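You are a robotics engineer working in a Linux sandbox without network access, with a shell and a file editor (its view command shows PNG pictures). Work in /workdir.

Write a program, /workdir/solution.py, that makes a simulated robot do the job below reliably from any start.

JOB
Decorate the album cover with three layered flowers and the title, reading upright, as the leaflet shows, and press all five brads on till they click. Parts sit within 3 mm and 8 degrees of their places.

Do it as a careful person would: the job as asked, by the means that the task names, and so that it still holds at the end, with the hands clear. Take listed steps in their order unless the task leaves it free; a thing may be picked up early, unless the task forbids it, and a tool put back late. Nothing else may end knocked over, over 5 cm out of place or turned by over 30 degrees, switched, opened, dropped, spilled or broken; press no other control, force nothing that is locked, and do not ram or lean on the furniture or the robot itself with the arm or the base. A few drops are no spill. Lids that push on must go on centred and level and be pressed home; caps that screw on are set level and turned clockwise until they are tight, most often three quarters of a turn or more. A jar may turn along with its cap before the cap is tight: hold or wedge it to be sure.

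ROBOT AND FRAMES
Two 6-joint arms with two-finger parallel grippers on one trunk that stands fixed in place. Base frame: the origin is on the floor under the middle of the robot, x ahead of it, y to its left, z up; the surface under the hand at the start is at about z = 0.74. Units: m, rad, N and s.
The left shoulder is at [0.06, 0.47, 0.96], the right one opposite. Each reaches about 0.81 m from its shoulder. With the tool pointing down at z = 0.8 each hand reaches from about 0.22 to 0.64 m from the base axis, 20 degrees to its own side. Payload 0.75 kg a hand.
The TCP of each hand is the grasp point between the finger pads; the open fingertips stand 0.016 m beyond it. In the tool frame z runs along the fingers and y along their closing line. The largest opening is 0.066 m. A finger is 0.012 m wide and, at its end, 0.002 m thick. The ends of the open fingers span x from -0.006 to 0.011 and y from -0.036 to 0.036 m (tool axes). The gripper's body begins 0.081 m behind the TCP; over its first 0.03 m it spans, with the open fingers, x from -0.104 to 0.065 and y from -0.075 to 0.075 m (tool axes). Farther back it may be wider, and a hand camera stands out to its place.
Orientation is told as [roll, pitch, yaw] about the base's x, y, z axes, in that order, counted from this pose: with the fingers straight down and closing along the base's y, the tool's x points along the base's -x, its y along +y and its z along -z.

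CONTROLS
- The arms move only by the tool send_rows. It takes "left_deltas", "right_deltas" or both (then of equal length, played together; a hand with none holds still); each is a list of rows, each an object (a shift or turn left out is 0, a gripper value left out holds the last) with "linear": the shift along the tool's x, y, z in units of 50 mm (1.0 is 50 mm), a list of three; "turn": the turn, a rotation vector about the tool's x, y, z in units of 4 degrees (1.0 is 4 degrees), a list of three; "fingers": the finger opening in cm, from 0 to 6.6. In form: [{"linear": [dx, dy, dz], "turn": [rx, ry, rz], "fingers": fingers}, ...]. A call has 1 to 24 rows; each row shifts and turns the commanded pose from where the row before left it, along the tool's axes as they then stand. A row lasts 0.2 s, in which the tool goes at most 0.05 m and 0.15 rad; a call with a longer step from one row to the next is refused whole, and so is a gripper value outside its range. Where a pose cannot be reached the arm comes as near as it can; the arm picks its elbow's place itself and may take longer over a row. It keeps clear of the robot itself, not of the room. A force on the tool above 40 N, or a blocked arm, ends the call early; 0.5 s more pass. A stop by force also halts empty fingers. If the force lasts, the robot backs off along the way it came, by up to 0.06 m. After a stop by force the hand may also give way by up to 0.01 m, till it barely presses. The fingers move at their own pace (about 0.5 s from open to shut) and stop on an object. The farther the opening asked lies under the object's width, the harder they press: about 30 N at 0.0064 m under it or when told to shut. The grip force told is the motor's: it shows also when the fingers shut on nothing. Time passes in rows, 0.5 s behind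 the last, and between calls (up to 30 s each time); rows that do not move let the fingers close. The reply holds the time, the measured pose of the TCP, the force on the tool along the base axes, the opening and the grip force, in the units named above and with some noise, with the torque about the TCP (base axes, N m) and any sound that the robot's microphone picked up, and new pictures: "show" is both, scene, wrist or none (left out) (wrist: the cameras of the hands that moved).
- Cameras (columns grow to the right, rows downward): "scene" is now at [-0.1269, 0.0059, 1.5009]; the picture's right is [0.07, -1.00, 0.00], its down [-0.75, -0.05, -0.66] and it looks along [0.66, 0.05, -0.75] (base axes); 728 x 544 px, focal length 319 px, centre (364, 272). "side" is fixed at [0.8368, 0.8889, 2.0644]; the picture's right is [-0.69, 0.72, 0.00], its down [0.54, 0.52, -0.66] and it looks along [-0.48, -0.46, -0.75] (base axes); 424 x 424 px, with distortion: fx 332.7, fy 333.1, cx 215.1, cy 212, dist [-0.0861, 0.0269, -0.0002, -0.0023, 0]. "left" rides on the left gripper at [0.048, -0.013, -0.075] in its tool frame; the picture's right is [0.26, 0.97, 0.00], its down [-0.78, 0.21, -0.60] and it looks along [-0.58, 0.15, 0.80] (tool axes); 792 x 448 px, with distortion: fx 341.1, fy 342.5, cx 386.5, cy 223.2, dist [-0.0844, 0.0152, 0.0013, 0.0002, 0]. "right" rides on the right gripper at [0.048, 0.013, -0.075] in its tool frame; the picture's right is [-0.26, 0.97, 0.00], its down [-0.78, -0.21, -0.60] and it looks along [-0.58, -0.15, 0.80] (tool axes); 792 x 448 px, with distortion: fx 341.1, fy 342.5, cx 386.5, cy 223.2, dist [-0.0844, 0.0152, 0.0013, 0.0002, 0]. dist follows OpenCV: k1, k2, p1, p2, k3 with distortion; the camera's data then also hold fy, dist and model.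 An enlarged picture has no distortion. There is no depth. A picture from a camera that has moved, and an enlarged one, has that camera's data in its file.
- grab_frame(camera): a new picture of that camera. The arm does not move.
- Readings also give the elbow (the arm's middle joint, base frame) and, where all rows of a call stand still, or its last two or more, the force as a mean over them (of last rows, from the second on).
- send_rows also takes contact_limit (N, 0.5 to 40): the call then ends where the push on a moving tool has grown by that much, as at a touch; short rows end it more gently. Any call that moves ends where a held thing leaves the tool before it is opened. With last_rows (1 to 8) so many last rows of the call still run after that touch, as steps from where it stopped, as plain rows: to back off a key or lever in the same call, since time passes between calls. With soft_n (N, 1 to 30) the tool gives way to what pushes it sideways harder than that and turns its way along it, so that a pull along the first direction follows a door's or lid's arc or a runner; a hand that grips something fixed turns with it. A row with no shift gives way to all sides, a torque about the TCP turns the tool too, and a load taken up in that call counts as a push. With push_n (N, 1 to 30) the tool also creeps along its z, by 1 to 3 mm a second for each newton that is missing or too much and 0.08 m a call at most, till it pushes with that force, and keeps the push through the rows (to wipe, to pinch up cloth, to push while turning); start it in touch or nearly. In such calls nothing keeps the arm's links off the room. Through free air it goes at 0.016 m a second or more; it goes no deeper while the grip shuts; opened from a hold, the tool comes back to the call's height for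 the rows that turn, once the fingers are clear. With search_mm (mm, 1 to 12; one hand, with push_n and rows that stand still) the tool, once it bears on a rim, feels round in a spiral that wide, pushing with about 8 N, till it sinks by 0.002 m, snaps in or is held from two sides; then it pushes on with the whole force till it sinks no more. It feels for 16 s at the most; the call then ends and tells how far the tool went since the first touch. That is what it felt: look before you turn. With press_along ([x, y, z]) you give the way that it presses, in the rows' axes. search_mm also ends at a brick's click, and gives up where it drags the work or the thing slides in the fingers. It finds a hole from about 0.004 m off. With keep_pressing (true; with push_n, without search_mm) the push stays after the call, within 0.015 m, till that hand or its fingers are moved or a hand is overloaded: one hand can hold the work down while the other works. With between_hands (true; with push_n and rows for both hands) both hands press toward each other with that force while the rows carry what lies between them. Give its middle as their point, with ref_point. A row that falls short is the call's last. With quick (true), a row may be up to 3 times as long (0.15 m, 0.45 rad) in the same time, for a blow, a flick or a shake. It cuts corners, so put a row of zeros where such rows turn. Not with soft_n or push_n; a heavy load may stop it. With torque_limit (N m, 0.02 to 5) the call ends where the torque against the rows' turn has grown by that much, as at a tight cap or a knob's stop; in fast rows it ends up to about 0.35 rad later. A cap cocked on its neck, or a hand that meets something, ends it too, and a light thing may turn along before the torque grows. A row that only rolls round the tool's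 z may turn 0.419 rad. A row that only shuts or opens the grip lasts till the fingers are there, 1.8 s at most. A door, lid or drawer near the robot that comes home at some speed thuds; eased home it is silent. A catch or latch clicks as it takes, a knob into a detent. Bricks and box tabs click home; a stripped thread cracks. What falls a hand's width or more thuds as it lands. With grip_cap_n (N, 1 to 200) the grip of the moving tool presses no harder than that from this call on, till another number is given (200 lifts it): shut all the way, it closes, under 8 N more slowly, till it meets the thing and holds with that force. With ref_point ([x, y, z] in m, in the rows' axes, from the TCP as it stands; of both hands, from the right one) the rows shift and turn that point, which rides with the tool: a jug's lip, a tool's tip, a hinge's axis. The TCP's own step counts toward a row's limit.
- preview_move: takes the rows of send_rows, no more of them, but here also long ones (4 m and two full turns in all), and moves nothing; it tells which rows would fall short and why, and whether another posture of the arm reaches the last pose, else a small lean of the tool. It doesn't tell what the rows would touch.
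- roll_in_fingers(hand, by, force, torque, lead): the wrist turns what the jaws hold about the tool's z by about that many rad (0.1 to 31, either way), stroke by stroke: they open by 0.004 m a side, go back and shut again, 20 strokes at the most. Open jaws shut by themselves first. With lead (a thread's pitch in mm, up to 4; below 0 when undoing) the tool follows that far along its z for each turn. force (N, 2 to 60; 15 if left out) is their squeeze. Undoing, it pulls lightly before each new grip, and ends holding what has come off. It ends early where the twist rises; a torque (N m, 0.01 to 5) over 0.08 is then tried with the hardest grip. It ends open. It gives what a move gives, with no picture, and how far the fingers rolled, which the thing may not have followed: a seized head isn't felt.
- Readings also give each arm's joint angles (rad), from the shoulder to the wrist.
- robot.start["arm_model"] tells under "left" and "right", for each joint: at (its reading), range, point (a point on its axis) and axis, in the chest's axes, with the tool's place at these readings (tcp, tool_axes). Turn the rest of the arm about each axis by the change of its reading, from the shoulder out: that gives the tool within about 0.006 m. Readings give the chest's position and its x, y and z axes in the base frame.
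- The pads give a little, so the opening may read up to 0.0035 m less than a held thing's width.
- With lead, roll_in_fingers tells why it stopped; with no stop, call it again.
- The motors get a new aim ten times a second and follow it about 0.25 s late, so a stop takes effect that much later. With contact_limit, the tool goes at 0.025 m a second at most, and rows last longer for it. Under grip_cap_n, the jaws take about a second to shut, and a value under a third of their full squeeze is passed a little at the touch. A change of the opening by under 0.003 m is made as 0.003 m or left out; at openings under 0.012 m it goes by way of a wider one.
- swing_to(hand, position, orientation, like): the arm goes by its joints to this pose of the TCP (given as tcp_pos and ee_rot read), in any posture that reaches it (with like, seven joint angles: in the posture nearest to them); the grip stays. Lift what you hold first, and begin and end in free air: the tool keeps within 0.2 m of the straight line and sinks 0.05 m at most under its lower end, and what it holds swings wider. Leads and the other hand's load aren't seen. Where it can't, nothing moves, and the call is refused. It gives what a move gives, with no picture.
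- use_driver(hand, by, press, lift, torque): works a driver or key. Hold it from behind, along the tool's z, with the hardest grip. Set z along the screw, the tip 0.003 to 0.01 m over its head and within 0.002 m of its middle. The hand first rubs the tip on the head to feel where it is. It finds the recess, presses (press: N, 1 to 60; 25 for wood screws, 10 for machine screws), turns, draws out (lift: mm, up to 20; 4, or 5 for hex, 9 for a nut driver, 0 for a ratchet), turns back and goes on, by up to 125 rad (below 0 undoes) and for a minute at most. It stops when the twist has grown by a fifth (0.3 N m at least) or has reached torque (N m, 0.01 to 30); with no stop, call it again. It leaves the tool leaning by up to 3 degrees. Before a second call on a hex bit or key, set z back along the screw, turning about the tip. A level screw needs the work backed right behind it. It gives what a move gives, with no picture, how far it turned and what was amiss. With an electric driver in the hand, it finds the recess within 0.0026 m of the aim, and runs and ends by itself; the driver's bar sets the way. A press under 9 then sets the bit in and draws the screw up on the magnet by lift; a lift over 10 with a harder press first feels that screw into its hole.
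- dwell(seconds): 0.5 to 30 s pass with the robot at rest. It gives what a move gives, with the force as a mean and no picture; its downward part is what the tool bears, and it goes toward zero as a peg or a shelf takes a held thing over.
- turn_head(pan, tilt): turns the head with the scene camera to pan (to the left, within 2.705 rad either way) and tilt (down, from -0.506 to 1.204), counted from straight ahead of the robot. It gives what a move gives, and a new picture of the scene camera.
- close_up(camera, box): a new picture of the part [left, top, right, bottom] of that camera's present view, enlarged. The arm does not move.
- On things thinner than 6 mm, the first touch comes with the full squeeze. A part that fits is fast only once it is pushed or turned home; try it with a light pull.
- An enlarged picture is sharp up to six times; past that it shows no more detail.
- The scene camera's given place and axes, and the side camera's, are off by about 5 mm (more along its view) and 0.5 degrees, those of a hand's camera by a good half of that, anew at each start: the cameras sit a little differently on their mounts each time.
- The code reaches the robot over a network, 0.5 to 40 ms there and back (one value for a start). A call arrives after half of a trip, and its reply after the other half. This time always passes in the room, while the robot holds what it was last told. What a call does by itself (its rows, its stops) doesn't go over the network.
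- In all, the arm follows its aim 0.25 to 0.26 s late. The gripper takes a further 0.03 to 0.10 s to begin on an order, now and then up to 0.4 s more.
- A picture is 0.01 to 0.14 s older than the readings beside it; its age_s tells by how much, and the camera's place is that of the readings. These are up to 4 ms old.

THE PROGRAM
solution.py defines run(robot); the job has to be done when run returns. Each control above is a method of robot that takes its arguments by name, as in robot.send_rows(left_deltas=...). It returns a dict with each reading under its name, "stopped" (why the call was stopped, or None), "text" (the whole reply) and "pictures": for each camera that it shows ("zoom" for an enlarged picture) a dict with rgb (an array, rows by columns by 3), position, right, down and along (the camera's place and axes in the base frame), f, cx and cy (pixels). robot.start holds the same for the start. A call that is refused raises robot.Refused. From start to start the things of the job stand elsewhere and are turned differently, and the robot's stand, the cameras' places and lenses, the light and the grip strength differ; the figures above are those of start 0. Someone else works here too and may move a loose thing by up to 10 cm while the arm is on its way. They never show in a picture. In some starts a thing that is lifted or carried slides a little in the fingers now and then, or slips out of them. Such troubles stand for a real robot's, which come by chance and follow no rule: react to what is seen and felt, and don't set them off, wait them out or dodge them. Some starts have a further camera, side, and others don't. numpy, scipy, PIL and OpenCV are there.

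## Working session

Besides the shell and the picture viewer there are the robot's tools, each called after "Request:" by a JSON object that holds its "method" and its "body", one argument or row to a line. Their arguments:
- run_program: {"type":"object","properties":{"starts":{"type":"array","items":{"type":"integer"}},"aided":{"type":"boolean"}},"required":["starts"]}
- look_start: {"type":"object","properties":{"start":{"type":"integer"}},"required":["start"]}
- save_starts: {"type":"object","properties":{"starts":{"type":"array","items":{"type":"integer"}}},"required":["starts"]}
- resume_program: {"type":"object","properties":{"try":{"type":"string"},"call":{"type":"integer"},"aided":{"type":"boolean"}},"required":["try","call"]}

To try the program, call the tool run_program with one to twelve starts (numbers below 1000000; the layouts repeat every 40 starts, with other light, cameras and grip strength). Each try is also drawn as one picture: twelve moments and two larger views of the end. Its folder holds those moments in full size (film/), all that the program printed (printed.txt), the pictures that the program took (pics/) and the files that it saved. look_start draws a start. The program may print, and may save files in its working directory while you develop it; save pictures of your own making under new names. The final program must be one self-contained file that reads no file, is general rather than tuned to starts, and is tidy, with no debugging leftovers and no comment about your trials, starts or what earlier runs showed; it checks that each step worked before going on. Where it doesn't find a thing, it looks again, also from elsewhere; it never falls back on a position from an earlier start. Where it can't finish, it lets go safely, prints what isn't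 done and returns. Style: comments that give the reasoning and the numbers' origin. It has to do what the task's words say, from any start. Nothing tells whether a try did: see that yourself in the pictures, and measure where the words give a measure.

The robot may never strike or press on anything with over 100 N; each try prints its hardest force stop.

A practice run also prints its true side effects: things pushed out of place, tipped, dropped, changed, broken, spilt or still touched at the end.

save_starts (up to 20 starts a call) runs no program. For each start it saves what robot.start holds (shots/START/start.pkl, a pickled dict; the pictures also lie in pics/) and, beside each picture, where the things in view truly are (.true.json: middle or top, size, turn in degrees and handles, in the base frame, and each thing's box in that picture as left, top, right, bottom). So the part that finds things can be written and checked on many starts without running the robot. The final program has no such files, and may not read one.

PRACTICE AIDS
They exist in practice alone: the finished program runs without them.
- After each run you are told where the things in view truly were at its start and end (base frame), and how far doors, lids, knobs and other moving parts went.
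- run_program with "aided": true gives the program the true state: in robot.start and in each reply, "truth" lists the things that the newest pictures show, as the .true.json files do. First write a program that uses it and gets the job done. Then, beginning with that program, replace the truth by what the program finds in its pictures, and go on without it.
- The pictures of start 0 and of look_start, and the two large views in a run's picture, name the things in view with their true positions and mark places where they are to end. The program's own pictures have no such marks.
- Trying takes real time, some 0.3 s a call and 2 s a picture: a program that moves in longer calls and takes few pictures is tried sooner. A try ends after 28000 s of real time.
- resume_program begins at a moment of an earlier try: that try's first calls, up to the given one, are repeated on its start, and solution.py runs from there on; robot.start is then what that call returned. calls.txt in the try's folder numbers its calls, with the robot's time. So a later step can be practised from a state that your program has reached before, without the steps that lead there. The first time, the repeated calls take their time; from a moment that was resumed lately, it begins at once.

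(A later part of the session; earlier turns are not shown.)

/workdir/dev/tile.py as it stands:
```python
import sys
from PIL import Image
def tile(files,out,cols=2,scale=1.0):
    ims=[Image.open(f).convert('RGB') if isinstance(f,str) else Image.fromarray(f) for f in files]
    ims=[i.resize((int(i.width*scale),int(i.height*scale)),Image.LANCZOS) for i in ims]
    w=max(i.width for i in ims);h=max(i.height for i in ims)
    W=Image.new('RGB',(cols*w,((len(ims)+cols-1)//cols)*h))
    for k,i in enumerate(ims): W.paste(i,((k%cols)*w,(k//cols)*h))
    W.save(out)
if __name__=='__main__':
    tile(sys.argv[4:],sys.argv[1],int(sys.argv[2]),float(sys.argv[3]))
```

```bash
cd /workdir; cat src/d_parts.py
```

```text
# ---------------------------------------------------------------------------------------------
# Finding things by their outlines
# ---------------------------------------------------------------------------------------------

# Red, green and blue as multiples of the board's grey, which takes out light and colour cast.
COLOURS = {"white": (1.73, 1.68, 1.69), "yellow": (1.74, 1.40, 0.15), "red": (1.31, 0.37, 0.34),
           "pink": (1.73, 1.18, 1.37), "orange": (1.71, 0.87, 0.26), "brown": (1.21, 0.80, 0.49),
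           "teal": (0.37, 0.83, 0.86), "cream": (1.76, 1.64, 1.46), "copper": (0.56, 0.31, 0.13),
           "black": (0.25, 0.25, 0.25)}


def colour_gap(view, colours, name, darkest=0.3):
    """How far these colours are from the named one, in the shade or light that suits best."""
    shades = np.geomspace(0.15, 3.2, 30) if name == "copper" else np.geomspace(darkest, 1.25, 20)
    light = (shades[:, None] * view.grey * COLOURS[name]) ** 2
    # What one channel has too much of spills into the others.
    light += 0.15 * np.maximum(light.max(1, keepdims=True) - view.ceiling ** 2, 0)
    tones = np.sqrt(np.minimum(np.sqrt(light), view.ceiling) + 20, dtype=np.float32)
    seen = np.sqrt(colours + 20)
    squares = ((seen ** 2).sum(-1, keepdims=True) - 2 * seen @ tones.T) / (tones ** 2).sum(1) + 1
    return np.sqrt(np.maximum(squares.min(-1), 0))


def loop(points, slack=1.0):
    """A closed curve as rows of point, direction and slack (how inexact the edge is, 1 at best)."""
    return np.c_[points, np.roll(points, -1, 0) - np.roll(points, 1, 0), np.full(len(points), slack)]


def strokes(ends, spacing):
    """Straight edges, in the same form."""
    rows = []
    for start, end in ends:
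        count = 1 + int(norm(end - start) / spacing)
        rows += [np.r_[start + (end - start) * (k + 0.5) / count, end - start, 1] for k in range(count)]
    return np.array(rows)


def silhouette(view, pose, corners, spacing):
    """The outline of a convex body as this camera sees it."""
    hull = corners[cv2.convexHull(np.float32(view.project(apply(pose, corners))), returnPoints=False)[:, 0]]
    return strokes(zip(hull, np.roll(hull, -1, 0)), spacing)


class Shape:
    """What the pictures and the hand need to know about a thing.

    For the pictures: its `outline`, its `inner` edges, where its colour shows (`skin`), the
    `attitudes` to search for and the `period` of the yaw at which it looks the same (0: round).
    For the hand: its `width` between the fingers, the headings at which they may take it (`grips`,
    with their `grip_costs`), how far under its middle they may reach (`grip_depth`) and how hard
    they `squeeze`.
    """

    height, period, inner, attitudes = 0.0, 0, np.zeros((0, 7)), [np.eye(4)]
    grip_costs = 0

    def forms(self):
        return [self]


class Rosette(Shape):
    """A paper flower with a hub; at yaw 0 a petal points to the right, as in the leaflet."""

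    height, squeeze = 5.0, 10           # paper: a light grip
    grips = np.arange(6, 360, 12)
    grip_costs = 1.5 * (grips[:, None] % 36 != 18)      # it lies flat against the pads every 36 degrees
    inner = np.r_[loop(ring(6.18, 2.5, 20)), loop(ring(2.53, 2.5, 20))]     # hub and hole

    def __init__(self, radius, petals, waves, grip_depth):
        """`waves` is the rim's distance from the middle, as a cosine series over one petal."""
        self.radius, self.period, self.grip_depth = radius, 2 * np.pi / petals, grip_depth
        self.width = 1.9 * radius
        self.footprint = (0, 0, radius)
        self.skin = np.r_[ring(0.6 * radius, 1, 12), ring(0.8 * radius, 1, 12)]
        rim = ring(1, 0, 12 * petals)
        phase = petals * np.arctan2(rim[:, X], -rim[:, Y])
        rim *= sum(wave * np.cos(k * phase) for k, wave in enumerate(waves))[:, None]
        self.petals = loop(rim, 2.0)    # no two petals are quite alike

    def outline(self, view, pose):
        return self.petals


class Title(Shape):
    """The title plate; at yaw 0 it reads upright."""

    height, width, radius, period = 4.0, 32.0, 50.0, np.pi
    grip_depth, squeeze = 2.5, 6        # it is soft
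    grips = np.array([90, 270])
    attitudes = turn(Z, np.radians(np.arange(-90, 90, 5)))
    footprint = (16, 47, 0)
    skin = np.array(list(itertools.product((-12, 12), range(-42, 43, 12), [2])))

    def __init__(self, squash=1.0):
        self.corners = np.array(list(itertools.product((-15.9, 15.9), (-46.9, 46.9), (-2, 2)))) * (squash, 1, 1)
        self.inner = np.vstack([loop(ring(2.75, 2, 20) * (squash, 1, 1) + (0, y, 0)) for y in (-37, 37)])

    def forms(self):
        """A grip makes it narrower, and it takes a while to spring back."""
        return [Title(squash) for squash in (1, 0.975, 0.95, 0.925)]

    def outline(self, view, pose):
        return silhouette(view, pose, self.corners, 3)

    @staticmethod
    def uprightness(view, pose):
        """Above 0 if the word reads upright in this pose: only tall letters stand out of its line."""
        points = lattice((0, 0, 2), (11, 24), 0.3)
        light = view.colours(apply(pose, points))[..., 1]
        ink = light < 0.75 * cv2.dilate(light, np.ones((9, 9), np.uint8))
        heights = points[ink & view.shows(apply(pose, points))][:, X]
        if len(heights) < 300:
            return 0.0
        return (((heights - heights.mean()) / heights.std()) ** 3).mean()


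class Brad(Shape):
    """A copper cap, chamfered on top, with the hole for the post in its flat underside."""

    height, width, radius, period = 10.0, 14.0, 7.0, 0
    grip_depth, squeeze = 2.8, 25
    grips = np.arange(0, 360, 10)
    attitudes = [np.eye(4), turn(Y, np.pi), *turn(Z, np.arange(12) * np.pi / 6) @ turn(Y, -np.pi / 2)]
    footprint = (0, 0, 7)
    skin = np.r_[ring(4, 4, 8), ring(5.5, 1, 12)]

    def __init__(self, radius=6.9):
        self.corners = np.r_[ring(radius, -4.8), ring(radius, 1.5), ring(radius - 1.5, 4.8)]

    def forms(self):
        """Its blurred edge makes it look smaller on a light ground and larger on a dark one."""
        return [Brad(6.75), Brad(7.05)]

    def outline(self, view, pose):
        return silhouette(view, pose, self.corners, 1)

    @staticmethod
    def shows_hole(view, pose):
        """Whether its upper end is darkest within the hole's circle; the head is so toward its rim."""
        shades = [view.colours(pose[:3, 3] + ring(radius, 5)).mean(1) + 10 for radius in (1.2, 1.7, 2.2, 3.2)]
        return np.percentile(np.min(shades[:3], 0), 5) < 0.96 * np.percentile(shades[3], 5)


class Disc(Shape):
    """A flat circle: the foot of a post."""

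    def __init__(self, radius):
        self.radius = radius
        self.skin = ring(0.75 * radius, 0, 12)

    def outline(self, view, pose):
        return loop(ring(self.radius, 0, 40))


class Fingers(Shape):
    """The two fingers at an opening, in the toe's frame, as measured in hand pictures."""

    def __init__(self, opening):
        self.opening = opening
        self.radius = opening / 2 + 20
        self.skin = np.array([self.section(side, back).mean(0) for side in (-1, 1) for back in (6, 12, 18)])

    def section(self, side, back):
        """A finger's corners so far behind its end: inner lower, inner upper, outer upper, outer lower."""
        inner, outer = self.opening / 2 - 0.15 + 0.104 * back, self.opening / 2 + 1.4 + 0.45 * back
        lower, upper = -0.375 * back, 10 + 0.2 * back
        return np.array([(lower, inner, back), (upper, inner, back),
                         (upper, outer, back), (lower, outer, back)]) * (1, side, -1)

    def outline(self, view, pose):
        ends = []
        for side in (-1, 1):
            end, behind = self.section(side, 0), self.section(side, 16)
            ends += [(end[0], end[1]), (end[0], behind[0]), (end[2], behind[2])]
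        return strokes(ends, 0.7)

    def hide(self, view, toe):
        """Mark the pixels that the fingers cover, and a little more for their blurred edges."""
        for side in (-1, 1):
            corners = apply(toe, np.r_[self.section(side, 0), self.section(side, 70)])
            hull = cv2.convexHull(np.int32(view.project(corners).round()))
            cv2.fillConvexPoly(view.free, hull, 0)
            cv2.polylines(view.free, [hull], True, 0, 5)


def distinct(finds):
    """Of finds (pose, merit, ...) that lie together only the best, and the best of all first."""
    kept = []
    for find in sorted(finds, key=lambda find: -find[1])[:300]:
        if all(apart(find[0], other[0]) > 8 for other in kept):
            kept.append(find)
    return kept


def search(view, shape, colour, trials, reach, count=3):
    """Likely poses: each trial pose is slid level, up to `reach`, over edges and colour that suit."""
    spacing = 0.6 if shape.radius < 10 or reach < 20 else 1.0
    border = int(shape.radius / spacing) + 12
    camera, found, layers = view.pose[:3, 3], [], {}
    for trial in trials:
        middle = trial[:3, 3]
        if tuple(middle) not in layers:
            points = lattice(middle, reach + border * spacing, spacing)
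            colours, shown = cv2.GaussianBlur(view.colours(points), (0, 0), 0.6), view.shows(points)
            dx, dy = np.gradient(np.log(colours + 15), axis=(0, 1))
            # An edge's direction as a doubled angle, so that light-dark and dark-light count
            # alike; its strength levels off, so that no single hard edge decides.
            gain = shown / ((dx * dx + dy * dy).sum(-1) + 0.005)
            edges = [cv2.GaussianBlur(np.float32(layer.sum(-1) * gain), (0, 0), 1)
                     for layer in (dx * dx - dy * dy, 2 * dx * dy)]
            # White is told from the grey board by its brightness, except in the hand's shadow.
            darkest = 0.72 if colour in ("white", "cream") and not view.near else 0.3
            likeness = np.exp(-(colour_gap(view, colours, colour, darkest) / 0.08) ** 2)
            layers[tuple(middle)] = points, *edges, np.float32(np.where(shown, likeness, 0.5))
        points, straight, slanted, likeness = layers[tuple(middle)]

        def on_plane(local):
            rays = apply(trial, local) - camera
            return (camera + rays * (middle - camera)[Z] / rays[:, Z:] - middle)[:, :2] / spacing

        def mean_over(layer, local, weights):
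            kernel = np.zeros((2 * border + 1,) * 2, np.float32)
            cells = np.clip(on_plane(local).round().astype(int) + border, 0, 2 * border)
            np.add.at(kernel, tuple(cells.T), weights / len(local))
            return cv2.matchTemplate(layer, kernel, cv2.TM_CCORR)

        outline, along, _ = np.hsplit(shape.outline(view, trial), [3, 6])
        direction = on_plane(outline + 0.01 * along) - on_plane(outline)
        doubled = 2 * np.arctan2(direction[:, X], -direction[:, Y])
        score = ((mean_over(straight, outline, np.cos(doubled)) + mean_over(slanted, outline, np.sin(doubled)))
                 * mean_over(likeness, shape.skin, 1))
        peaks = (score == cv2.dilate(score, np.ones((11, 11), np.uint8))) & (score > max(0.03, score.max() / 4))
        found += [(frame(trial[:3, :3], points[i + border, j + border]), score[i, j])
                  for i, j in np.argwhere(peaks)]
    return [pose for pose, _ in distinct(found)[:count]]


def nearest_edges(view, pose, edges, reach):
    """For each point of an outline: the sharpest edge within `reach` mm across it.

    Gives that edge's pixel, the outline's normal in pixels per mm, and whether there is an edge.
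    """
    points = apply(pose, edges[:, :3])
    pixels = view.project(points)
    normals = (view.project(apply(pose, edges[:, :3] + 0.01 * edges[:, 3:6])) - pixels)[:, ::-1] * (1, -1)
    normals /= norm(normals, axis=1, keepdims=True) + 1e-12
    scale = view.focal[0] / apply(inv(view.pose), pose[:3, 3])[Z]
    within = np.maximum(reach * scale * edges[:, 6:], 1.5)
    half = np.ceil(2 * within.max()) + 5
    steps = np.arange(-half, half + 1) / 2
    profile = view.at(pixels[:, None] + steps[:, None] * normals[:, None])
    slope = gaussian_filter1d(profile, 1.4, axis=1, order=1) / (profile.mean(1, keepdims=True) + 15)
    # A change of hue counts for more than one of brightness, which a shadow makes too.
    strength = norm(slope - 0.6 * slope.mean(-1, keepdims=True), axis=-1)
    best = (strength * (abs(steps) <= within)).argmax(1)
    before, peak, after = (strength[np.arange(len(best)), best + k] for k in (-1, 0, 1))
    sharp = (peak > np.maximum(before, after)) & (peak > 0.009)
    offset = steps[best] + sharp * (before - after) / (4 * (before - 2 * peak + after) - 1e-12)
    return pixels + offset[:, None] * normals, normals / scale, sharp & view.shows(points)


def refine(view, shape, pose, spread, reaches=(1.5, 0.9, 0.6)):
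    """Fit the shape's outline to the picture. Gives the pose and the share of it that is met."""
    def misses(trial):
        gaps = (view.project(apply(trial, edges[:, :3])) - pixels) * normals / edges[:, 6:]
        return gaps.sum(1, keepdims=True)[sharp]

    for reach in reaches:
        edges = np.r_[shape.outline(view, pose), shape.inner]
        pixels, normals, sharp = nearest_edges(view, pose, edges, reach)
        if sharp.sum() < 10:
            return pose, 0.0
        for scale in (reach / 2, reach / 3, reach / 4):
            pose = fit_pose(pose, misses, scale, spread)
    shown = view.shows(apply(pose, edges[:, :3])).sum()
    return pose, np.exp(-(misses(pose) / 0.4) ** 2).sum() / max(shown, 0.55 * len(edges))


def coloured_share(view, shape, colour, pose):
    """The share of the outline that has this colour on its inside and another on its outside."""
    rim = view.project(apply(pose, shape.outline(view, pose)[:, :3]))
    outward = rim - view.project(pose[:3, 3])
    outward *= 3 / norm(outward, axis=1, keepdims=True)
    shown = view.at(rim - outward, view.free) * view.at(rim + outward, view.free) > 0
    inside, outside = view.at(rim - 1.5 * outward), view.at(rim + outward)
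    gap_in, gap_out = colour_gap(view, np.array([inside, outside]), colour)
    differs = (gap_out > gap_in + 0.04) | (inside.sum(1) > 1.06 * outside.sum(1))
    return (shown & differs & (gap_in < 0.12)).sum() / max(shown.sum(), 0.5 * len(rim))


def measure_toe(view, arm):
    """Where the fingertips are relative to the TCP, as seen from the camera's nominal mount."""
    view.pose = arm.mount
    view.free[:] = 1
    fingers = Fingers(arm.width)
    trials = [shift(-0.55 * depth, 0, 16 + depth) for depth in range(-9, 10, 3)]   # along the view
    fits = [refine(view, fingers, pose, [2, 2, 2, 0, 0, 0])
            for trial in trials for pose in search(view, fingers, "black", [trial], 12, 1)]
    return max(fits, key=lambda fit: fit[1], default=(None, 0.0))


def ground(pose):
    """Height of the cover, the board or the table, whichever is uppermost there."""
    if abs(pose[:2, 3] - COVER_MIDDLE).max() < COVER_HALF:
        return COVER_TOP
    return 0.0 if (abs(pose[:2, 3]) < BOARD_HALF + 1).all() else -BOARD_THICKNESS


def overturned(pose):
    """0 for a part that is upright, 1 on its side and 2 on its head."""
    return int(round(1 - pose[Z, Z]))


def half_height(shape, pose):
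    return shape.radius if overturned(pose) == 1 else shape.height / 2


class Part:
    """One thing to put on the cover: what it looks like, where it is and where it belongs."""

    def __init__(self, name, shape, colour, place, tip):
        self.name, self.shape, self.colour = name, shape, colour
        self.place = place              # poses are those of a part's middle
        self.tip = tip                  # the height of its post
        self.pose = None                # where it was last seen
        self.known = False              # whether it should still be there
        self.done = False

    def fit(self, view, pose, expected=True, rise=0, lean=0):
        """The part's exact pose near this one, and how well it is met.

        Where it is `expected` the outline tells; elsewhere the colour has to suit as well. With
        `rise` its height is fitted too, by its size, and with `lean` its slope.
        """
        spread = [2, 2, rise, lean, lean, 0.1 if self.shape.period or overturned(pose) == 1 else 0]
        pose, quality, form = max(((*refine(view, form, pose, spread), form) for form in self.shape.forms()),
                                  key=lambda fit: fit[1])
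        if not expected:
            quality *= (self.off_colour(view, pose) < 0.1) * coloured_share(view, form, self.colour, pose)
        return pose, quality

    def off_colour(self, view, pose):
        skin = apply(pose, self.shape.skin)
        colours = view.colours(skin)[view.shows(skin)]
        return np.median(colour_gap(view, colours, self.colour)) if len(colours) > 4 else 1.0

    def resting(self, view, pose):
        """The pose moved along the line of sight until the part rests on what is there."""
        half = half_height(self.shape, pose)
        supports = [(self.place[Z, 3] - half, [self.place[:2, 3]], 3.5)]
        if isinstance(self.shape, Rosette):
            supports.append((STAND_TOP, STANDS, 3))
        if isinstance(self.shape, Title):
            supports.append((TITLE_REST_TOP, [TITLE_REST], 15))
        for level, spots, within in supports:
            there = view.slid(pose, level + half)
            if norm(there[:2, 3] - spots, axis=1).min() < within:
                return there
        return next(view.slid(pose, level + half) for level in (COVER_TOP, 0, -BOARD_THICKNESS)
                    if ground(view.slid(pose, level + half)) >= level)

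    def examine(self, view, rough, expected=False):
        """The best fit at a rough find, among the ways in which such a part can lie."""
        if isinstance(self.shape, Rosette):
            trials = [rough @ turn(Z, share * self.shape.period) for share in (0, 1 / 3, -1 / 3)]
        elif isinstance(self.shape, Brad):
            trials = [shift(*rough[:3, 3]) @ attitude for attitude in self.shape.attitudes]
        else:
            trials = [rough]
        fits = [self.fit(view, self.resting(view, trial), expected) for trial in trials]
        if isinstance(self.shape, Brad):
            if not view.near:           # from afar it is a few pixels: the hand will see how it lies
                return fits[0][0], max(quality for _, quality in fits)
            NOTE('brad', q=np.round([fits[0][1], fits[1][1], max(f[1] for f in fits[2:]), Brad.shows_hole(view, fits[1][0])], 2), at=fits[0][0][:3, 3].round(), index=view.index)
            del fits[0 if Brad.shows_hole(view, fits[1][0]) else 1]     # from above, both are round
        pose, quality = max(fits, key=lambda fit: fit[1] - 0.05 * (overturned(fit[0]) == 1))
        if self.shape.period and 0.1 < quality < 0.65:
            # A flat part that fits so badly may have fallen, and lean on something.
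            trials = [nudged(view.slid(pose, ground(pose) + 2 + 20 * slope), np.r_[0, 0, 0, slope * axis])
                      for slope in (0.25, 0.5) for axis in ring(1, 0, 8)]
            leaning = max((self.fit(view, trial, False, 3, 0.1) for trial in trials), key=lambda fit: fit[1])
            if leaning[1] > max(quality, self.fit(view, pose, False, 3)[1]) + 0.15:
                return leaning
        return pose, quality

    def seen_at(self, view, pose):
        """Keep a find. Of the poses with the same outline, take the one nearest to the last known
        yaw, unless the title's word says otherwise."""
        if self.shape.period:
            away = yaw_of(pose) - (0 if self.pose is None else yaw_of(self.pose))
            pose = pose @ turn(Z, wrapped(away, self.shape.period) - away)
        if isinstance(self.shape, Title) and Title.uprightness(view, pose) < -0.25:
            pose = pose @ turn(Z, np.pi)
        self.pose, self.known = pose, True

    def goal(self, pose):
        """Where to bring it from this pose: a brad may stay turned as it is."""
        return self.place if self.shape.period else self.place @ turn(Z, yaw_of(pose))

    def sightings(self, view, around, reach, levels, count=2):
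        """Such parts within `reach` of a spot, lying at about one of these levels; the best first."""
        trials = [shift(*around[:2], level + self.shape.height / 2) @ attitude
                  for level in levels for attitude in self.shape.attitudes]
        finds = [self.examine(view, rough) for rough in search(view, self.shape, self.colour, trials, reach, count)]
        return distinct([(pose, quality, view) for pose, quality in finds if quality > 0.5])

    def on_post(self):
        return (self.known and self.pose[Z, Z] > np.cos(np.radians(6))
                and apart(self.pose, self.place) < 2.2 and abs(self.pose[Z, 3] - self.place[Z, 3]) < 2)

    def in_place(self):
        """Well within the 3 mm and 8 degrees that are asked for."""
        return self.on_post() and abs(wrapped(yaw_of(self.pose) - yaw_of(self.goal(self.pose)))) < np.radians(5)

    def held_at(self, opening):
        """Whether fingers that have shut this far are on the part; the pads give by up to 3.5 mm."""
        least = Brad.height if isinstance(self.shape, Brad) else self.shape.width
        return least - 3.5 < opening < 1.06 * self.shape.width + 1
```

```bash
cd /workdir; cat dev/t10.py; cat dev/x3.py; cat dev/rec.py; cat dev/ed.py; cp -r src dev/src_020
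```

```text
from env import *
import sys
def NOTE(*a,**k): pass
def fake(s):
    st=pickle.load(open(f'/workdir/shots/{s}/start.pkl','rb')); J=Job(type('F',(),{'start':st})); J.board=shift(*true_board(s))
    for a in J.arms: a.board=J.board; a.q=Arm.PARKED
    def fp(v,near,tip): p=shift(*near,3); J.posts.append(Block(p,0,0,2.5,tip)); return p
    J.find_post=fp; J.list_parts(None)
    P={f'{n} {c} rosette':(x,y,14.5) for n,y,cs in(('large',265,'white red yellow'),('medium',175,'pink orange brown'),('small',-250,'white teal yellow')) for x,c in zip((80,-10,-100),cs.split())}; P['title']=(-115,0,12)
    br=[t for t in things(s) if 'brad' in t['name']]
    if s==28: br.insert(0,{'centre':[.638,-.2,.745]})
    for p in J.parts:
        if p.name in P: p.pose=shift(*P[p.name])
        elif br: t=br.pop(); p.pose=shift(*(np.array(t['centre'])*1000-true_board(s)))@turn(Y,-np.radians(round(t.get('tilt',0)/90)*90))
        p.known=p.pose is not None
    return J
def ht(T):
    return round(np.degrees(np.arctan2(T[0,1],-T[1,1]))),round(np.degrees(np.arcsin(T[2,0]))),round(np.degrees(np.arcsin(T[2,1])))
if __name__=='__main__':
  for s in [int(a) for a in sys.argv[1:] if a[0]!='-']:
    J=fake(s); print('start',s,J.board[:2,3])
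    for p in J.parts:
        if p.pose is None: continue
        if '-b' in sys.argv and 'brad' not in p.name: p.done=True; p.pose=p.place; continue
        line=f'  {p.name:22s}{p.pose[:3,3]}'
        worst=0
        for k in range(9):
            t=time.time()
            try: m=next_move(p,J.arms,J.blocks(p))
            except Trouble as e: line+=' '+str(e); worst=99; break
            line+=f' | {m.cost:.1f} {m.arm.hand[0]} {ht(m.take)}>{ht(m.put)} {time.time()-t:.1f}s'; p.pose=m.station.pose if m.station else m.put@inv(m.take)@p.pose; m.arm.q=m.arm.joints_for(m.put)
            worst=max(worst,m.cost)
            if np.isinf(m.cost): break
            if not m.station: line+=' SLIDE'; worst=99
            elif m.station.final: line+=f' z{p.pose[2,3]}'; break
            line+=str(p.pose[:2,3])
        p.done=True; p.pose=p.place
        if worst>12: print(line)

def drag(self, part):
    H,T=np.array(list(itertools.product(range(-60,61,5),range(0,46,2)))).T
    best=[]
    for arm in self.arms:
        toes=shift(*part.pose[:3,3])@shift(0,0,5)@attitude(H,T)
        fake=Brad(); fake.width=-6.5
        cost=np.maximum(strain(arm.joints_for(toes)),strain(arm.joints_for(shift(0,0,56)@toes)))+crowding(toes,fake,part.pose,self.blocks(part))+((T-28)/20)**2
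        k=cost.argmin(); best.append((cost[k],arm,toes[k]))
    cost,arm,toe=min(best,key=lambda b:b[0]); NOTE('move',name='drag',cost=cost,hand=arm.hand,take=toe,put=toe)
    self.clear_way_for(arm); arm.travel(at_height(toe,HOVER),fingers=30)
    self.locate(part,self.look(arm),part.pose,35)
    head=frame(toe[:3,:3],part.pose[:3,3]+(0,0,5))
    arm.line(shift(0,0,7)@head,step=6,fingers=0)
    arm.settle(head,across=0.8,height=2.2,angle=0.05,point=(1,0,0),above=3.5)
    arm.sink(arm.pose[Z,3]-head[Z,3]+4); arm.press(4)
    for k in range(1,5):
        goal=shift(4*k,-8*k*arm.chain.sign,0)@head
        path=arm.joints_for(np.array(between(arm.pose,goal,4)))
        arm.follow(list(arm.q+wrapped(path-arm.q)),trim=-5*arm.slopes((0,0,0))[Z]/arm.STIFFNESS)
    self.lift(arm); arm.send([arm.aim]*3,fingers=30); self.locate(part,self.look(arm),shift(10,-20*arm.chain.sign,0)@part.pose,35)

def work(self):
    self.map_board(0,0.9)
    self.arms=self.arms[1:]
    for arm in self.arms: self.calibrate(arm,-10)
    brads=self.parts[10:]
    e=[np.array(t['centre'])*1000 for t in TRUE[int(self.board[0,3]>440),int(self.board[1,3]>5)]]
    for part in brads[:1]:
        for q in e:
            part.pose=shift(*q)
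            for b in brads[1:]: b.known=b.known and apart(b.pose,part.pose)>15
            if self.locate(part,self.look_from_above(arm,q[:2],HOVER),part.pose,12): break
        part.place=brads[1].place
        if MODE=='drag': drag(self,part); continue
        Brad.squeeze=4
        for k in range(3):
            try:
                self.free_hands(part)
                if not part.known and not self.find(part): break
                if part.pose[2,3]>0: break
                self.carry(part)
            except Trouble as e: print(e); NOTE('trouble',text=str(e)); part.known=False
Job.work=work
MODE='drag'
C=lambda *p:[{'centre':np.array(q)/1000} for q in p]
TRUE={(1,0):C((180,-72,-13),(181,-101,-13)),(1,1):C((174,-230,-13)),(0,0):C((173,-129,-13),(178,-56,-13))}
import pickle, time, traceback
LOG=[]
def NOTE(tag,**d):
    LOG.append(dict(tag=tag,call=Recorder.n,npic=Recorder.npic,**d))
    if tag=='trouble' and sum(e['tag']=='trouble' and 'no longer' not in e['text'] for e in LOG)>=8 or Recorder.n>1000 and tag=='move': raise RuntimeError('dev limit')
class Recorder:
    n=0; npic=0
    def __init__(s,robot):
        s.r=robot; s.start=robot.start; s.Refused=robot.Refused; s.spent={}
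        NOTE('start',reply=s.slim(robot.start,False))
    def slim(s,reply,count=True):
        d={k:v for k,v in reply.items() if k not in('pictures','arm_model')}
        d['pictures']={}
        for c,p in (reply.get('pictures') or {}).items():
            if count: p['index']=Recorder.npic; Recorder.npic+=1
            d['pictures'][c]={k:v for k,v in p.items() if k!='rgb'}
        return d
    def __getattr__(s,name):
        def call(**kw):
            t=time.time(); Recorder.n+=1; reply=getattr(s.r,name)(**kw); key=name+('+pic' if reply.get('pictures') else '')
            s.spent[key]=s.spent.get(key,np.zeros(2))+[1,time.time()-t]
            NOTE('call',name=name,kw=kw,reply=s.slim(reply)); return reply
        return call
_follow=Arm.follow
def follow(self,path,trim=0,**kw):
    lag=trim
    q0=self.q
    try: _follow(self,path,lag,**kw)
    finally: NOTE('follow',hand=self.hand,q0=q0,goal=path[-1],prev=([q0]+path)[-2],n=len(path),aim=self.chain.joints(self.aim),q=self.q,lag=lag,kw=kw,pose=self.pose,width=self.width,who=[f.name for f in traceback.extract_stack()[-5:-1]])
Arm.follow=follow
_vinit=View.__init__
def vinit(self,picture,pose): _vinit(self,picture,pose); self.index=picture.get('index')
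View.__init__=vinit
_run=run
def run(robot):
    r=Recorder(robot); t=time.time(); c=time.process_time()
    try: _run(r)
    except Exception: print(traceback.format_exc()[-500:])
    finally:
        pickle.dump(LOG,open('log.pkl','wb'))
        print('real',round(time.time()-t),'cpu',round(time.process_time()-c),{k:v.round().astype(int).tolist() for k,v in r.spent.items()})
def edit(p,*pairs):
    p='/workdir/src/'+p if '/' not in p else p
    s=open(p).read()
    for old,new in pairs:
        if isinstance(old,tuple): old=s[s.index(old[0]):s.index(old[1],s.index(old[0])) if old[1] else None]
        assert s.count(old)==1,(p,old,s.count(old))
        s=s.replace(old,new)
    open(p,'w').write(s)
```

```bash
cd /workdir; cat src/c_view.py; ls runs | tail -15; df -h /workdir | tail -1
```

```text
# ---------------------------------------------------------------------------------------------
# Pictures and the map of the board
# ---------------------------------------------------------------------------------------------

# The kit, as measured on it. The board lies on the table and the cover in brackets on the board.
TABLE_HEIGHT = 740.0
BOARD_HALF, BOARD_THICKNESS = np.array([165.0, 345.0]), 18.0
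COVER_MIDDLE, COVER_HALF, COVER_TOP = np.array([40.0, 0.0]), 102.5, 3.0
SPINE = 14.0                            # the brown strip along the cover's left edge
COVER_GREEN = np.array([0.50, 0.69, 0.42])      # as multiples of the board's grey
GRID_PITCH, GRID_ORIGIN = 25.42, np.array([0.1, -12.7])
# Built into the board: nine pinned stands for the rosettes and a pair of rests for the title.
STANDS, STAND_TOP, PIN_TOP = np.array(list(itertools.product((80, -10, -100), (265, 175, -250)))), 12.0, 16.0
TITLE_REST, TITLE_REST_TOP = np.array([-115, 0]), 10.0


def told_pose(picture):
    """The camera's pose in the base frame, as the robot believes it to be."""
    axes = np.array([picture["right"], picture["down"], picture["along"]]).T
    return frame(Rotation.from_matrix(axes).as_matrix(), 1000 * np.array(picture["position"]))


def lattice(middle, half, spacing):
    """Points of a level patch round `middle`; rows run along x and columns along y."""
    counts = np.ceil(np.broadcast_to(half, 2) / spacing - 1e-6)
    x, y = np.meshgrid(*[np.arange(-n, n + 1) * spacing for n in counts], indexing="ij")
    return np.stack([x, y, np.zeros_like(x)], -1) + middle


class View:
    """A picture with its lens and its camera's pose."""

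    def __init__(self, picture, pose):
        self.rgb = np.asarray(picture["rgb"], np.float32)
        self.size = np.array(self.rgb.shape[1::-1])
        self.pose = pose
        self.focal = np.array([picture["f"], picture.get("fy", picture["f"])])
        self.centre = np.array([picture["cx"], picture["cy"]]) - 0.5
        self.distortion = np.array(picture.get("dist", np.zeros(5)), float)
        self.free = np.ones(self.rgb.shape[:2], np.float32)     # 0 where the fingers are
        self.grey = None                                        # the board's colour in this camera
        self.ceiling = np.percentile(self.rgb.max(-1), 99.7)    # where its colours wash out

    @property
    def near(self):
        return self.pose[Z, 3] < 300

    def project(self, points):
        local = apply(inv(self.pose), points)
        depth = np.maximum(local[..., Z], 1.0)
        x, y = local[..., X] / depth, local[..., Y] / depth
        k1, k2, p1, p2, k3 = self.distortion
        r = np.minimum(x * x + y * y, 4)
        gain = 1 + r * (k1 + r * (k2 + r * k3))
        return self.centre + self.focal * np.stack(
            [x * gain + 2 * p1 * x * y + p2 * (r + 2 * x * x),
             y * gain + 2 * p2 * x * y + p1 * (r + 2 * y * y)], -1)

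    def at(self, pixels, layer=None):
        """The picture, or another layer of its size, at these pixels (two axes of them at most)."""
        grid = np.float32(pixels).reshape(-1, pixels.shape[-2], 2)
        if layer is None:
            values = cv2.remap(self.rgb, grid, None, cv2.INTER_LINEAR, borderMode=cv2.BORDER_REPLICATE)
            return values.reshape(pixels.shape[:-1] + (3,))
        return cv2.remap(layer, grid, None, cv2.INTER_NEAREST).reshape(pixels.shape[:-1])

    def colours(self, points):
        return self.at(self.project(points))

    def shows(self, points):
        return self.at(self.project(points), self.free) > 0

    def slid(self, pose, z):
        """The pose moved along the line of sight to this height."""
        ray = pose[:3, 3] - self.pose[:3, 3]
        return shift(*ray * (z - pose[Z, 3]) / ray[Z]) @ pose

    def off_centre(self, point):
        """0 in the middle of the picture, 1 at its border."""
        return abs(2 * self.project(point) / self.size - 1).max()


def fit_pose(pose, residuals, scale, spread):
    """One robust Gauss-Newton step; `spread` is how freely each of the six components may move."""
    now = residuals(pose)
    weights = np.repeat(1 / (scale + (now ** 2).sum(1) / scale), now.shape[1])
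    slopes = np.array([(residuals(nudged(pose, probe * 1e-4)) - now).ravel() * 1e4
                       for probe in np.diag(spread)]).T * weights[:, None]
    step = np.linalg.solve(slopes.T @ slopes + np.eye(6), -slopes.T @ (now.ravel() * weights))
    return nudged(pose, step * spread)


class BoardMap:
    """Marks by which a camera finds its pose: the grid's crossings and patches of the ferns."""

    SPACING, HALF = 0.4, 7.2            # a mark is 37 x 37 samples, about as fine as the pictures

    def __init__(self, views):
        """Map the board from enlarged pictures of the head camera, and correct their pose."""
        line = np.exp(-0.5 * (lattice(0, self.HALF, self.SPACING)[..., :2] / 0.5) ** 2)
        cross = np.float32(line.max(-1))
        cross -= cv2.GaussianBlur(cross, (0, 0), 3)
        self.marks = [(point, cross)
                      for point in lattice((*GRID_ORIGIN, 0), BOARD_HALF, GRID_PITCH).reshape(-1, 3)
                      if (abs(point[:2]) < BOARD_HALF - 8).all()
                      and abs(point[:2] - COVER_MIDDLE).max() > COVER_HALF + 10]
        points, misses = self.register(views, 10)
        # The printed lines are not quite evenly spaced: put each where it is seen.
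        for point, _ in self.marks:
            for axis in (X, Y):
                same = abs(points[:, axis] - point[axis]) < 2
                point[axis] += np.median(misses[same, axis]) if same.any() else 0
        for point in lattice((*COVER_MIDDLE, COVER_TOP), 94, 9.4).reshape(-1, 3):
            view = min(views, key=lambda view: view.off_centre(point))
            patch = view.colours(lattice(point, self.HALF + 8 * self.SPACING, self.SPACING))
            pattern, inner = self.relief(patch)[8:-8, 8:-8], patch[8:-8, 8:-8] / view.grey
            detail = np.linalg.eigvalsh(np.cov([slope.ravel() for slope in np.gradient(pattern)]))
            # Only flat, green patches with detail in every direction: no posts, no blank cloth.
            if detail[0] > 1e-4 and (inner[..., 1] > 1.08 * inner[..., 0]).mean() > 0.995:
                self.marks.append((point, pattern))

    @staticmethod
    def relief(patch):
        """Fine light and dark detail, free of shadows and of the picture's brightness."""
        light = np.log(patch @ np.float32([0.4, 0.5, 0.1]) + 8)
        return np.clip(cv2.GaussianBlur(light, (0, 0), 0.7) - cv2.GaussianBlur(light, (0, 0), 3),
                       -0.12, 0.12)

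    def matches(self, view, reach):
        """Each mark that is found within `reach`, with the camera's ray to it."""
        shown = view.shows(np.array([point for point, _ in self.marks]))
        for point, pattern in itertools.compress(self.marks, shown):
            if point[Z] == 0 and reach > GRID_PITCH / 2:
                continue                # so far off, one crossing cannot be told from the next
            patch = self.relief(view.colours(lattice(point, self.HALF + reach, self.SPACING)))
            score = cv2.matchTemplate(patch, pattern, cv2.TM_CCOEFF_NORMED)
            i, j = np.unravel_index(score.argmax(), score.shape)
            if score[i, j] > 0.5 and 0 < min(i, j) and max(i, j) < len(score) - 1:
                before, peak, after = np.array([score[i - 1:i + 2, j], score[i, j - 1:j + 2]]).T
                place = (i, j) + (before - after) / (2 * (before - 2 * peak + after) - 1e-9)
                seen = point + (*(place - len(score) // 2) * self.SPACING, 0)
                yield point, apply(inv(view.pose), seen)

    def register(self, views, reach):
        """Correct the pose that these views share. Gives the matched marks and their misses."""
        def misses(pose):
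            rays = local @ pose[:3, :3].T
            return (pose[:3, 3] + rays * (points - pose[:3, 3])[:, Z:] / rays[:, Z:] - points)[:, :2]

        pose = views[0].pose
        for within in (reach, 4, 1.6):
            found = [match for view in views for match in self.matches(view, within)]
            if len(found) < 6:
                raise Trouble("too little of the board is in view")
            points, local = map(np.array, zip(*found))
            for scale in np.geomspace(within, 0.2, 10):
                pose = fit_pose(pose, misses, scale, [20] * 3 + [0.1] * 3)
            for view in views:
                view.pose = pose
        good = norm(misses(pose), axis=1) < 0.8
        if good.sum() < max(6, 0.6 * len(good)):
            raise Trouble("the picture does not match the board")
        # The white balance comes from the plain ground round the marks, where it is not in shadow.
        greys = []
        for point in points[good]:
            view = min(views, key=lambda view: view.off_centre(point))
            plain = np.percentile(view.colours(point + ring(6, 0, 21)), 30, axis=0)
            greys.append(plain / COVER_GREEN if point[Z] else plain)
        greys.sort(key=sum)
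        for view in views:
            view.grey = np.median(greys[len(greys) // 3:], 0)
        return points[good], misses(pose)[good]


def find_board(picture):
    """The board's pose in the base frame, from the green cover on it; None if that isn't seen."""
    view = View(picture, told_pose(picture))
    spacing, top = 2.0, TABLE_HEIGHT + BOARD_THICKNESS
    points = lattice((550, 0, top + COVER_TOP), (400, 600), spacing)
    red, green, blue = np.moveaxis(cv2.GaussianBlur(view.colours(points), (0, 0), 1) + 8, -1, 0)
    mask = np.uint8((green > 1.05 * red) & (green * green > 1.5 * red * blue) & view.shows(points))
    mask = cv2.morphologyEx(mask, cv2.MORPH_OPEN, np.ones((3, 3), np.uint8))
    for contour in cv2.findContours(mask, cv2.RETR_EXTERNAL, cv2.CHAIN_APPROX_NONE)[0]:
        outline = np.float32(points[contour[:, 0, 1], contour[:, 0, 0], :2])
        middle, sides, angle = cv2.minAreaRect(outline)
        if (abs(np.array(sides) - (2 * COVER_HALF - SPINE / 2)).max() < 22
                and cv2.contourArea(outline) > 0.8 * sides[0] * sides[1]):
            yaw = np.radians(wrapped(angle, 90))
            return shift(*middle, top) @ turn(Z, yaw) @ shift(*(-COVER_MIDDLE + (0, SPINE / 2)), 0)
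    return None
019_start21
019_start28
019_start33
020_start101
020_start102
020_start108
020_start40
020_start50
020_start51
020_start57
020_start65
020_start73
020_start75
020_start78
020_start83
/dev/vda        252G  5.4G   76G   7% /
```

```bash
cd /workdir/dev; cat env.py | head -40; time python t10.py 22 4 3 30 5 > /tmp/base.txt; cat /tmp/base.txt
```

```text
import sys,glob,json,pickle,os,time
sys.path.insert(0,'/workdir/dev')
for _f in sorted(glob.glob('/workdir/src/*.py')): exec(compile(open(_f).read(),_f,'exec'))
def NOTE(*a,**k): NOTES.append((a,k))
NOTES=[]; View.index=None
from tile import tile
from plot import panel
from PIL import Image
np.set_printoptions(suppress=True,linewidth=200,precision=2)
def things(s):
    out=[]
    for f in glob.glob(f'/workdir/shots/{s%40}/pics/*.true.json'):
        for t in json.load(open(f))['things']:
            if 'centre' in t and not any(o['name']==t['name'] and o['centre']==t['centre'] for o in out): out.append(t)
    return out
def true_board(s): return np.r_[[t for t in things(s) if 'board' in t['name']][0]['centre'][:2],.758]*1000
class Run:
    def __init__(s,n):
        s.dir=sorted(glob.glob(f'/workdir/runs/{int(n):03d}_*'))[0] if '_' not in str(n) else '/workdir/runs/'+n
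        s.start=int(s.dir.split('start')[1]); s.log=pickle.load(open(s.dir+'/log.pkl','rb'))
        s.files=[f for f in sorted(glob.glob(s.dir+'/pics/*.png'),key=lambda f:(int(os.path.basename(f).split('_')[0]),f)) if not os.path.basename(f).startswith('000')]
        s.meta=[(p,d) for d in s.log if d['tag']=='call' for p in d['reply']['pictures'].values()]
    def __getitem__(s,tag): return [d for d in s.log if d['tag']==tag]
    def pic(s,i): return dict(s.meta[i][0],rgb=np.array(Image.open(s.files[i]).convert('RGB')))
    def truth(s,i): return s.meta[i][1]['reply'].get('truth')
def runs(a,b=None): return [Run(os.path.basename(d)) for d in sorted(glob.glob('/workdir/runs/*')) if a<=int(os.path.basename(d).split('_')[0])<=(b or a) and os.path.exists(d+'/log.pkl')]
def overlay(v,shape,pose,size=330,label='',extra=()):
    e=np.r_[shape.outline(v,pose),shape.inner]; uv=v.project(apply(pose,e[:,:3])); c=(uv.min(0)+uv.max(0))/2; k=size/((uv.max(0)-uv.min(0)).max()*1.25+16)
    g=np.stack(np.meshgrid(np.arange(size),np.arange(size)),-1); px=(g-size/2)/k+c
    im=(255*(v.at(px)/255)**.75).astype(np.uint8); im[(v.at(px,v.free)==0)&(g.sum(-1)%9==0)]=(0,0,200)
    p,n,sharp=nearest_edges(v,pose,e,.6)
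    for a,b,s in zip(uv,p,sharp):
        cv2.circle(im,tuple(((a-c)*k+size/2).round().astype(int).tolist()),1,(0,255,0) if s else (255,0,255),-1)
    for a in extra: cv2.drawMarker(im,tuple(((v.project(np.array(a,float))-c)*k+size/2).round().astype(int).tolist()),(0,255,255),0,8)
    cv2.putText(im,label,(3,12),0,.42,(255,255,255)); return im
def shape_of(name): return Brad() if 'brad' in name else Title() if 'title' in name else LAYERS[name.split()[0]]
def ht(T): return round(np.degrees(np.arctan2(T[0,1],-T[1,1]))),round(np.degrees(np.arcsin(T[2,0])))
def P(T): return np.r_[T[:3,3],np.degrees(yaw_of(T))].round(1)
def replay(r,upto=10**9):
    st=pickle.load(open(f'/workdir/shots/{r.start%40}/start.pkl','rb')); st=dict(st,**r['start'][0]['reply']); J=Job(type('F',(),{'start':st})); J.board=r['survey'][0]['B']; A={a.hand:a for a in J.arms}
start 22 [565.  30.]
  large yellow rosette  [-100.   265.    14.5] | 15.3 l (126, 24, 0)>(-174, 24, 0) 4.4s[-70. 300.] | 12.0 l (42, 39, 0)>(-18, 39, 0) 0.1s z5.5
  large red rosette     [-10.  265.   14.5] | 29.8 l (-54, 33, 0)>(-84, 33, 0) 5.2s[-120. -120.] | 22.6 r (12, 48, 0)>(42, 48, 0) 4.2s z19.5
  medium orange rosette [-10.  175.   14.5] | 12.5 l (-54, 40, 0)>(-54, 40, 0) 0.1s z10.5
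  medium pink rosette   [ 80.  175.   14.5] | 27.1 l (18, 36, 0)>(-12, 36, 0) 5.9s[-40. -30.] | 22.0 r (12, 48, 0)>(42, 48, 0) 4.7s z19.5
  small white rosette   [  80.  -250.    14.5] | 12.0 r (54, 33, 0)>(54, 33, 0) 5.2s[-50. -30.] | 8.3 l (-18, 40, 0)>(-18, 40, 0) 0.1s z15.5
  small yellow rosette  [-100.  -250.    14.5] | 28.5 r (42, 48, 0)>(42, 48, 0) 3.1s z15.5
  brad 2                [-153. -236.    5.] | 20.6 r (110, 48, 0)>(40, 48, 0) 0.1s z23.0
start 4 [515.  80.]
start 3 [515. -70.]
start 30 [ 515. -120.]
start 5 [515. -20.]
  large yellow rosette  [-100.   265.    14.5] | 12.8 l (126, 27, 0)>(-174, 27, 0) 4.9s[-70. 230.] | 9.5 l (42, 36, 0)>(-18, 36, 0) 0.1s z5.5
real	2m13.803s
user	2m5.765s
sys	0m6.486s
```

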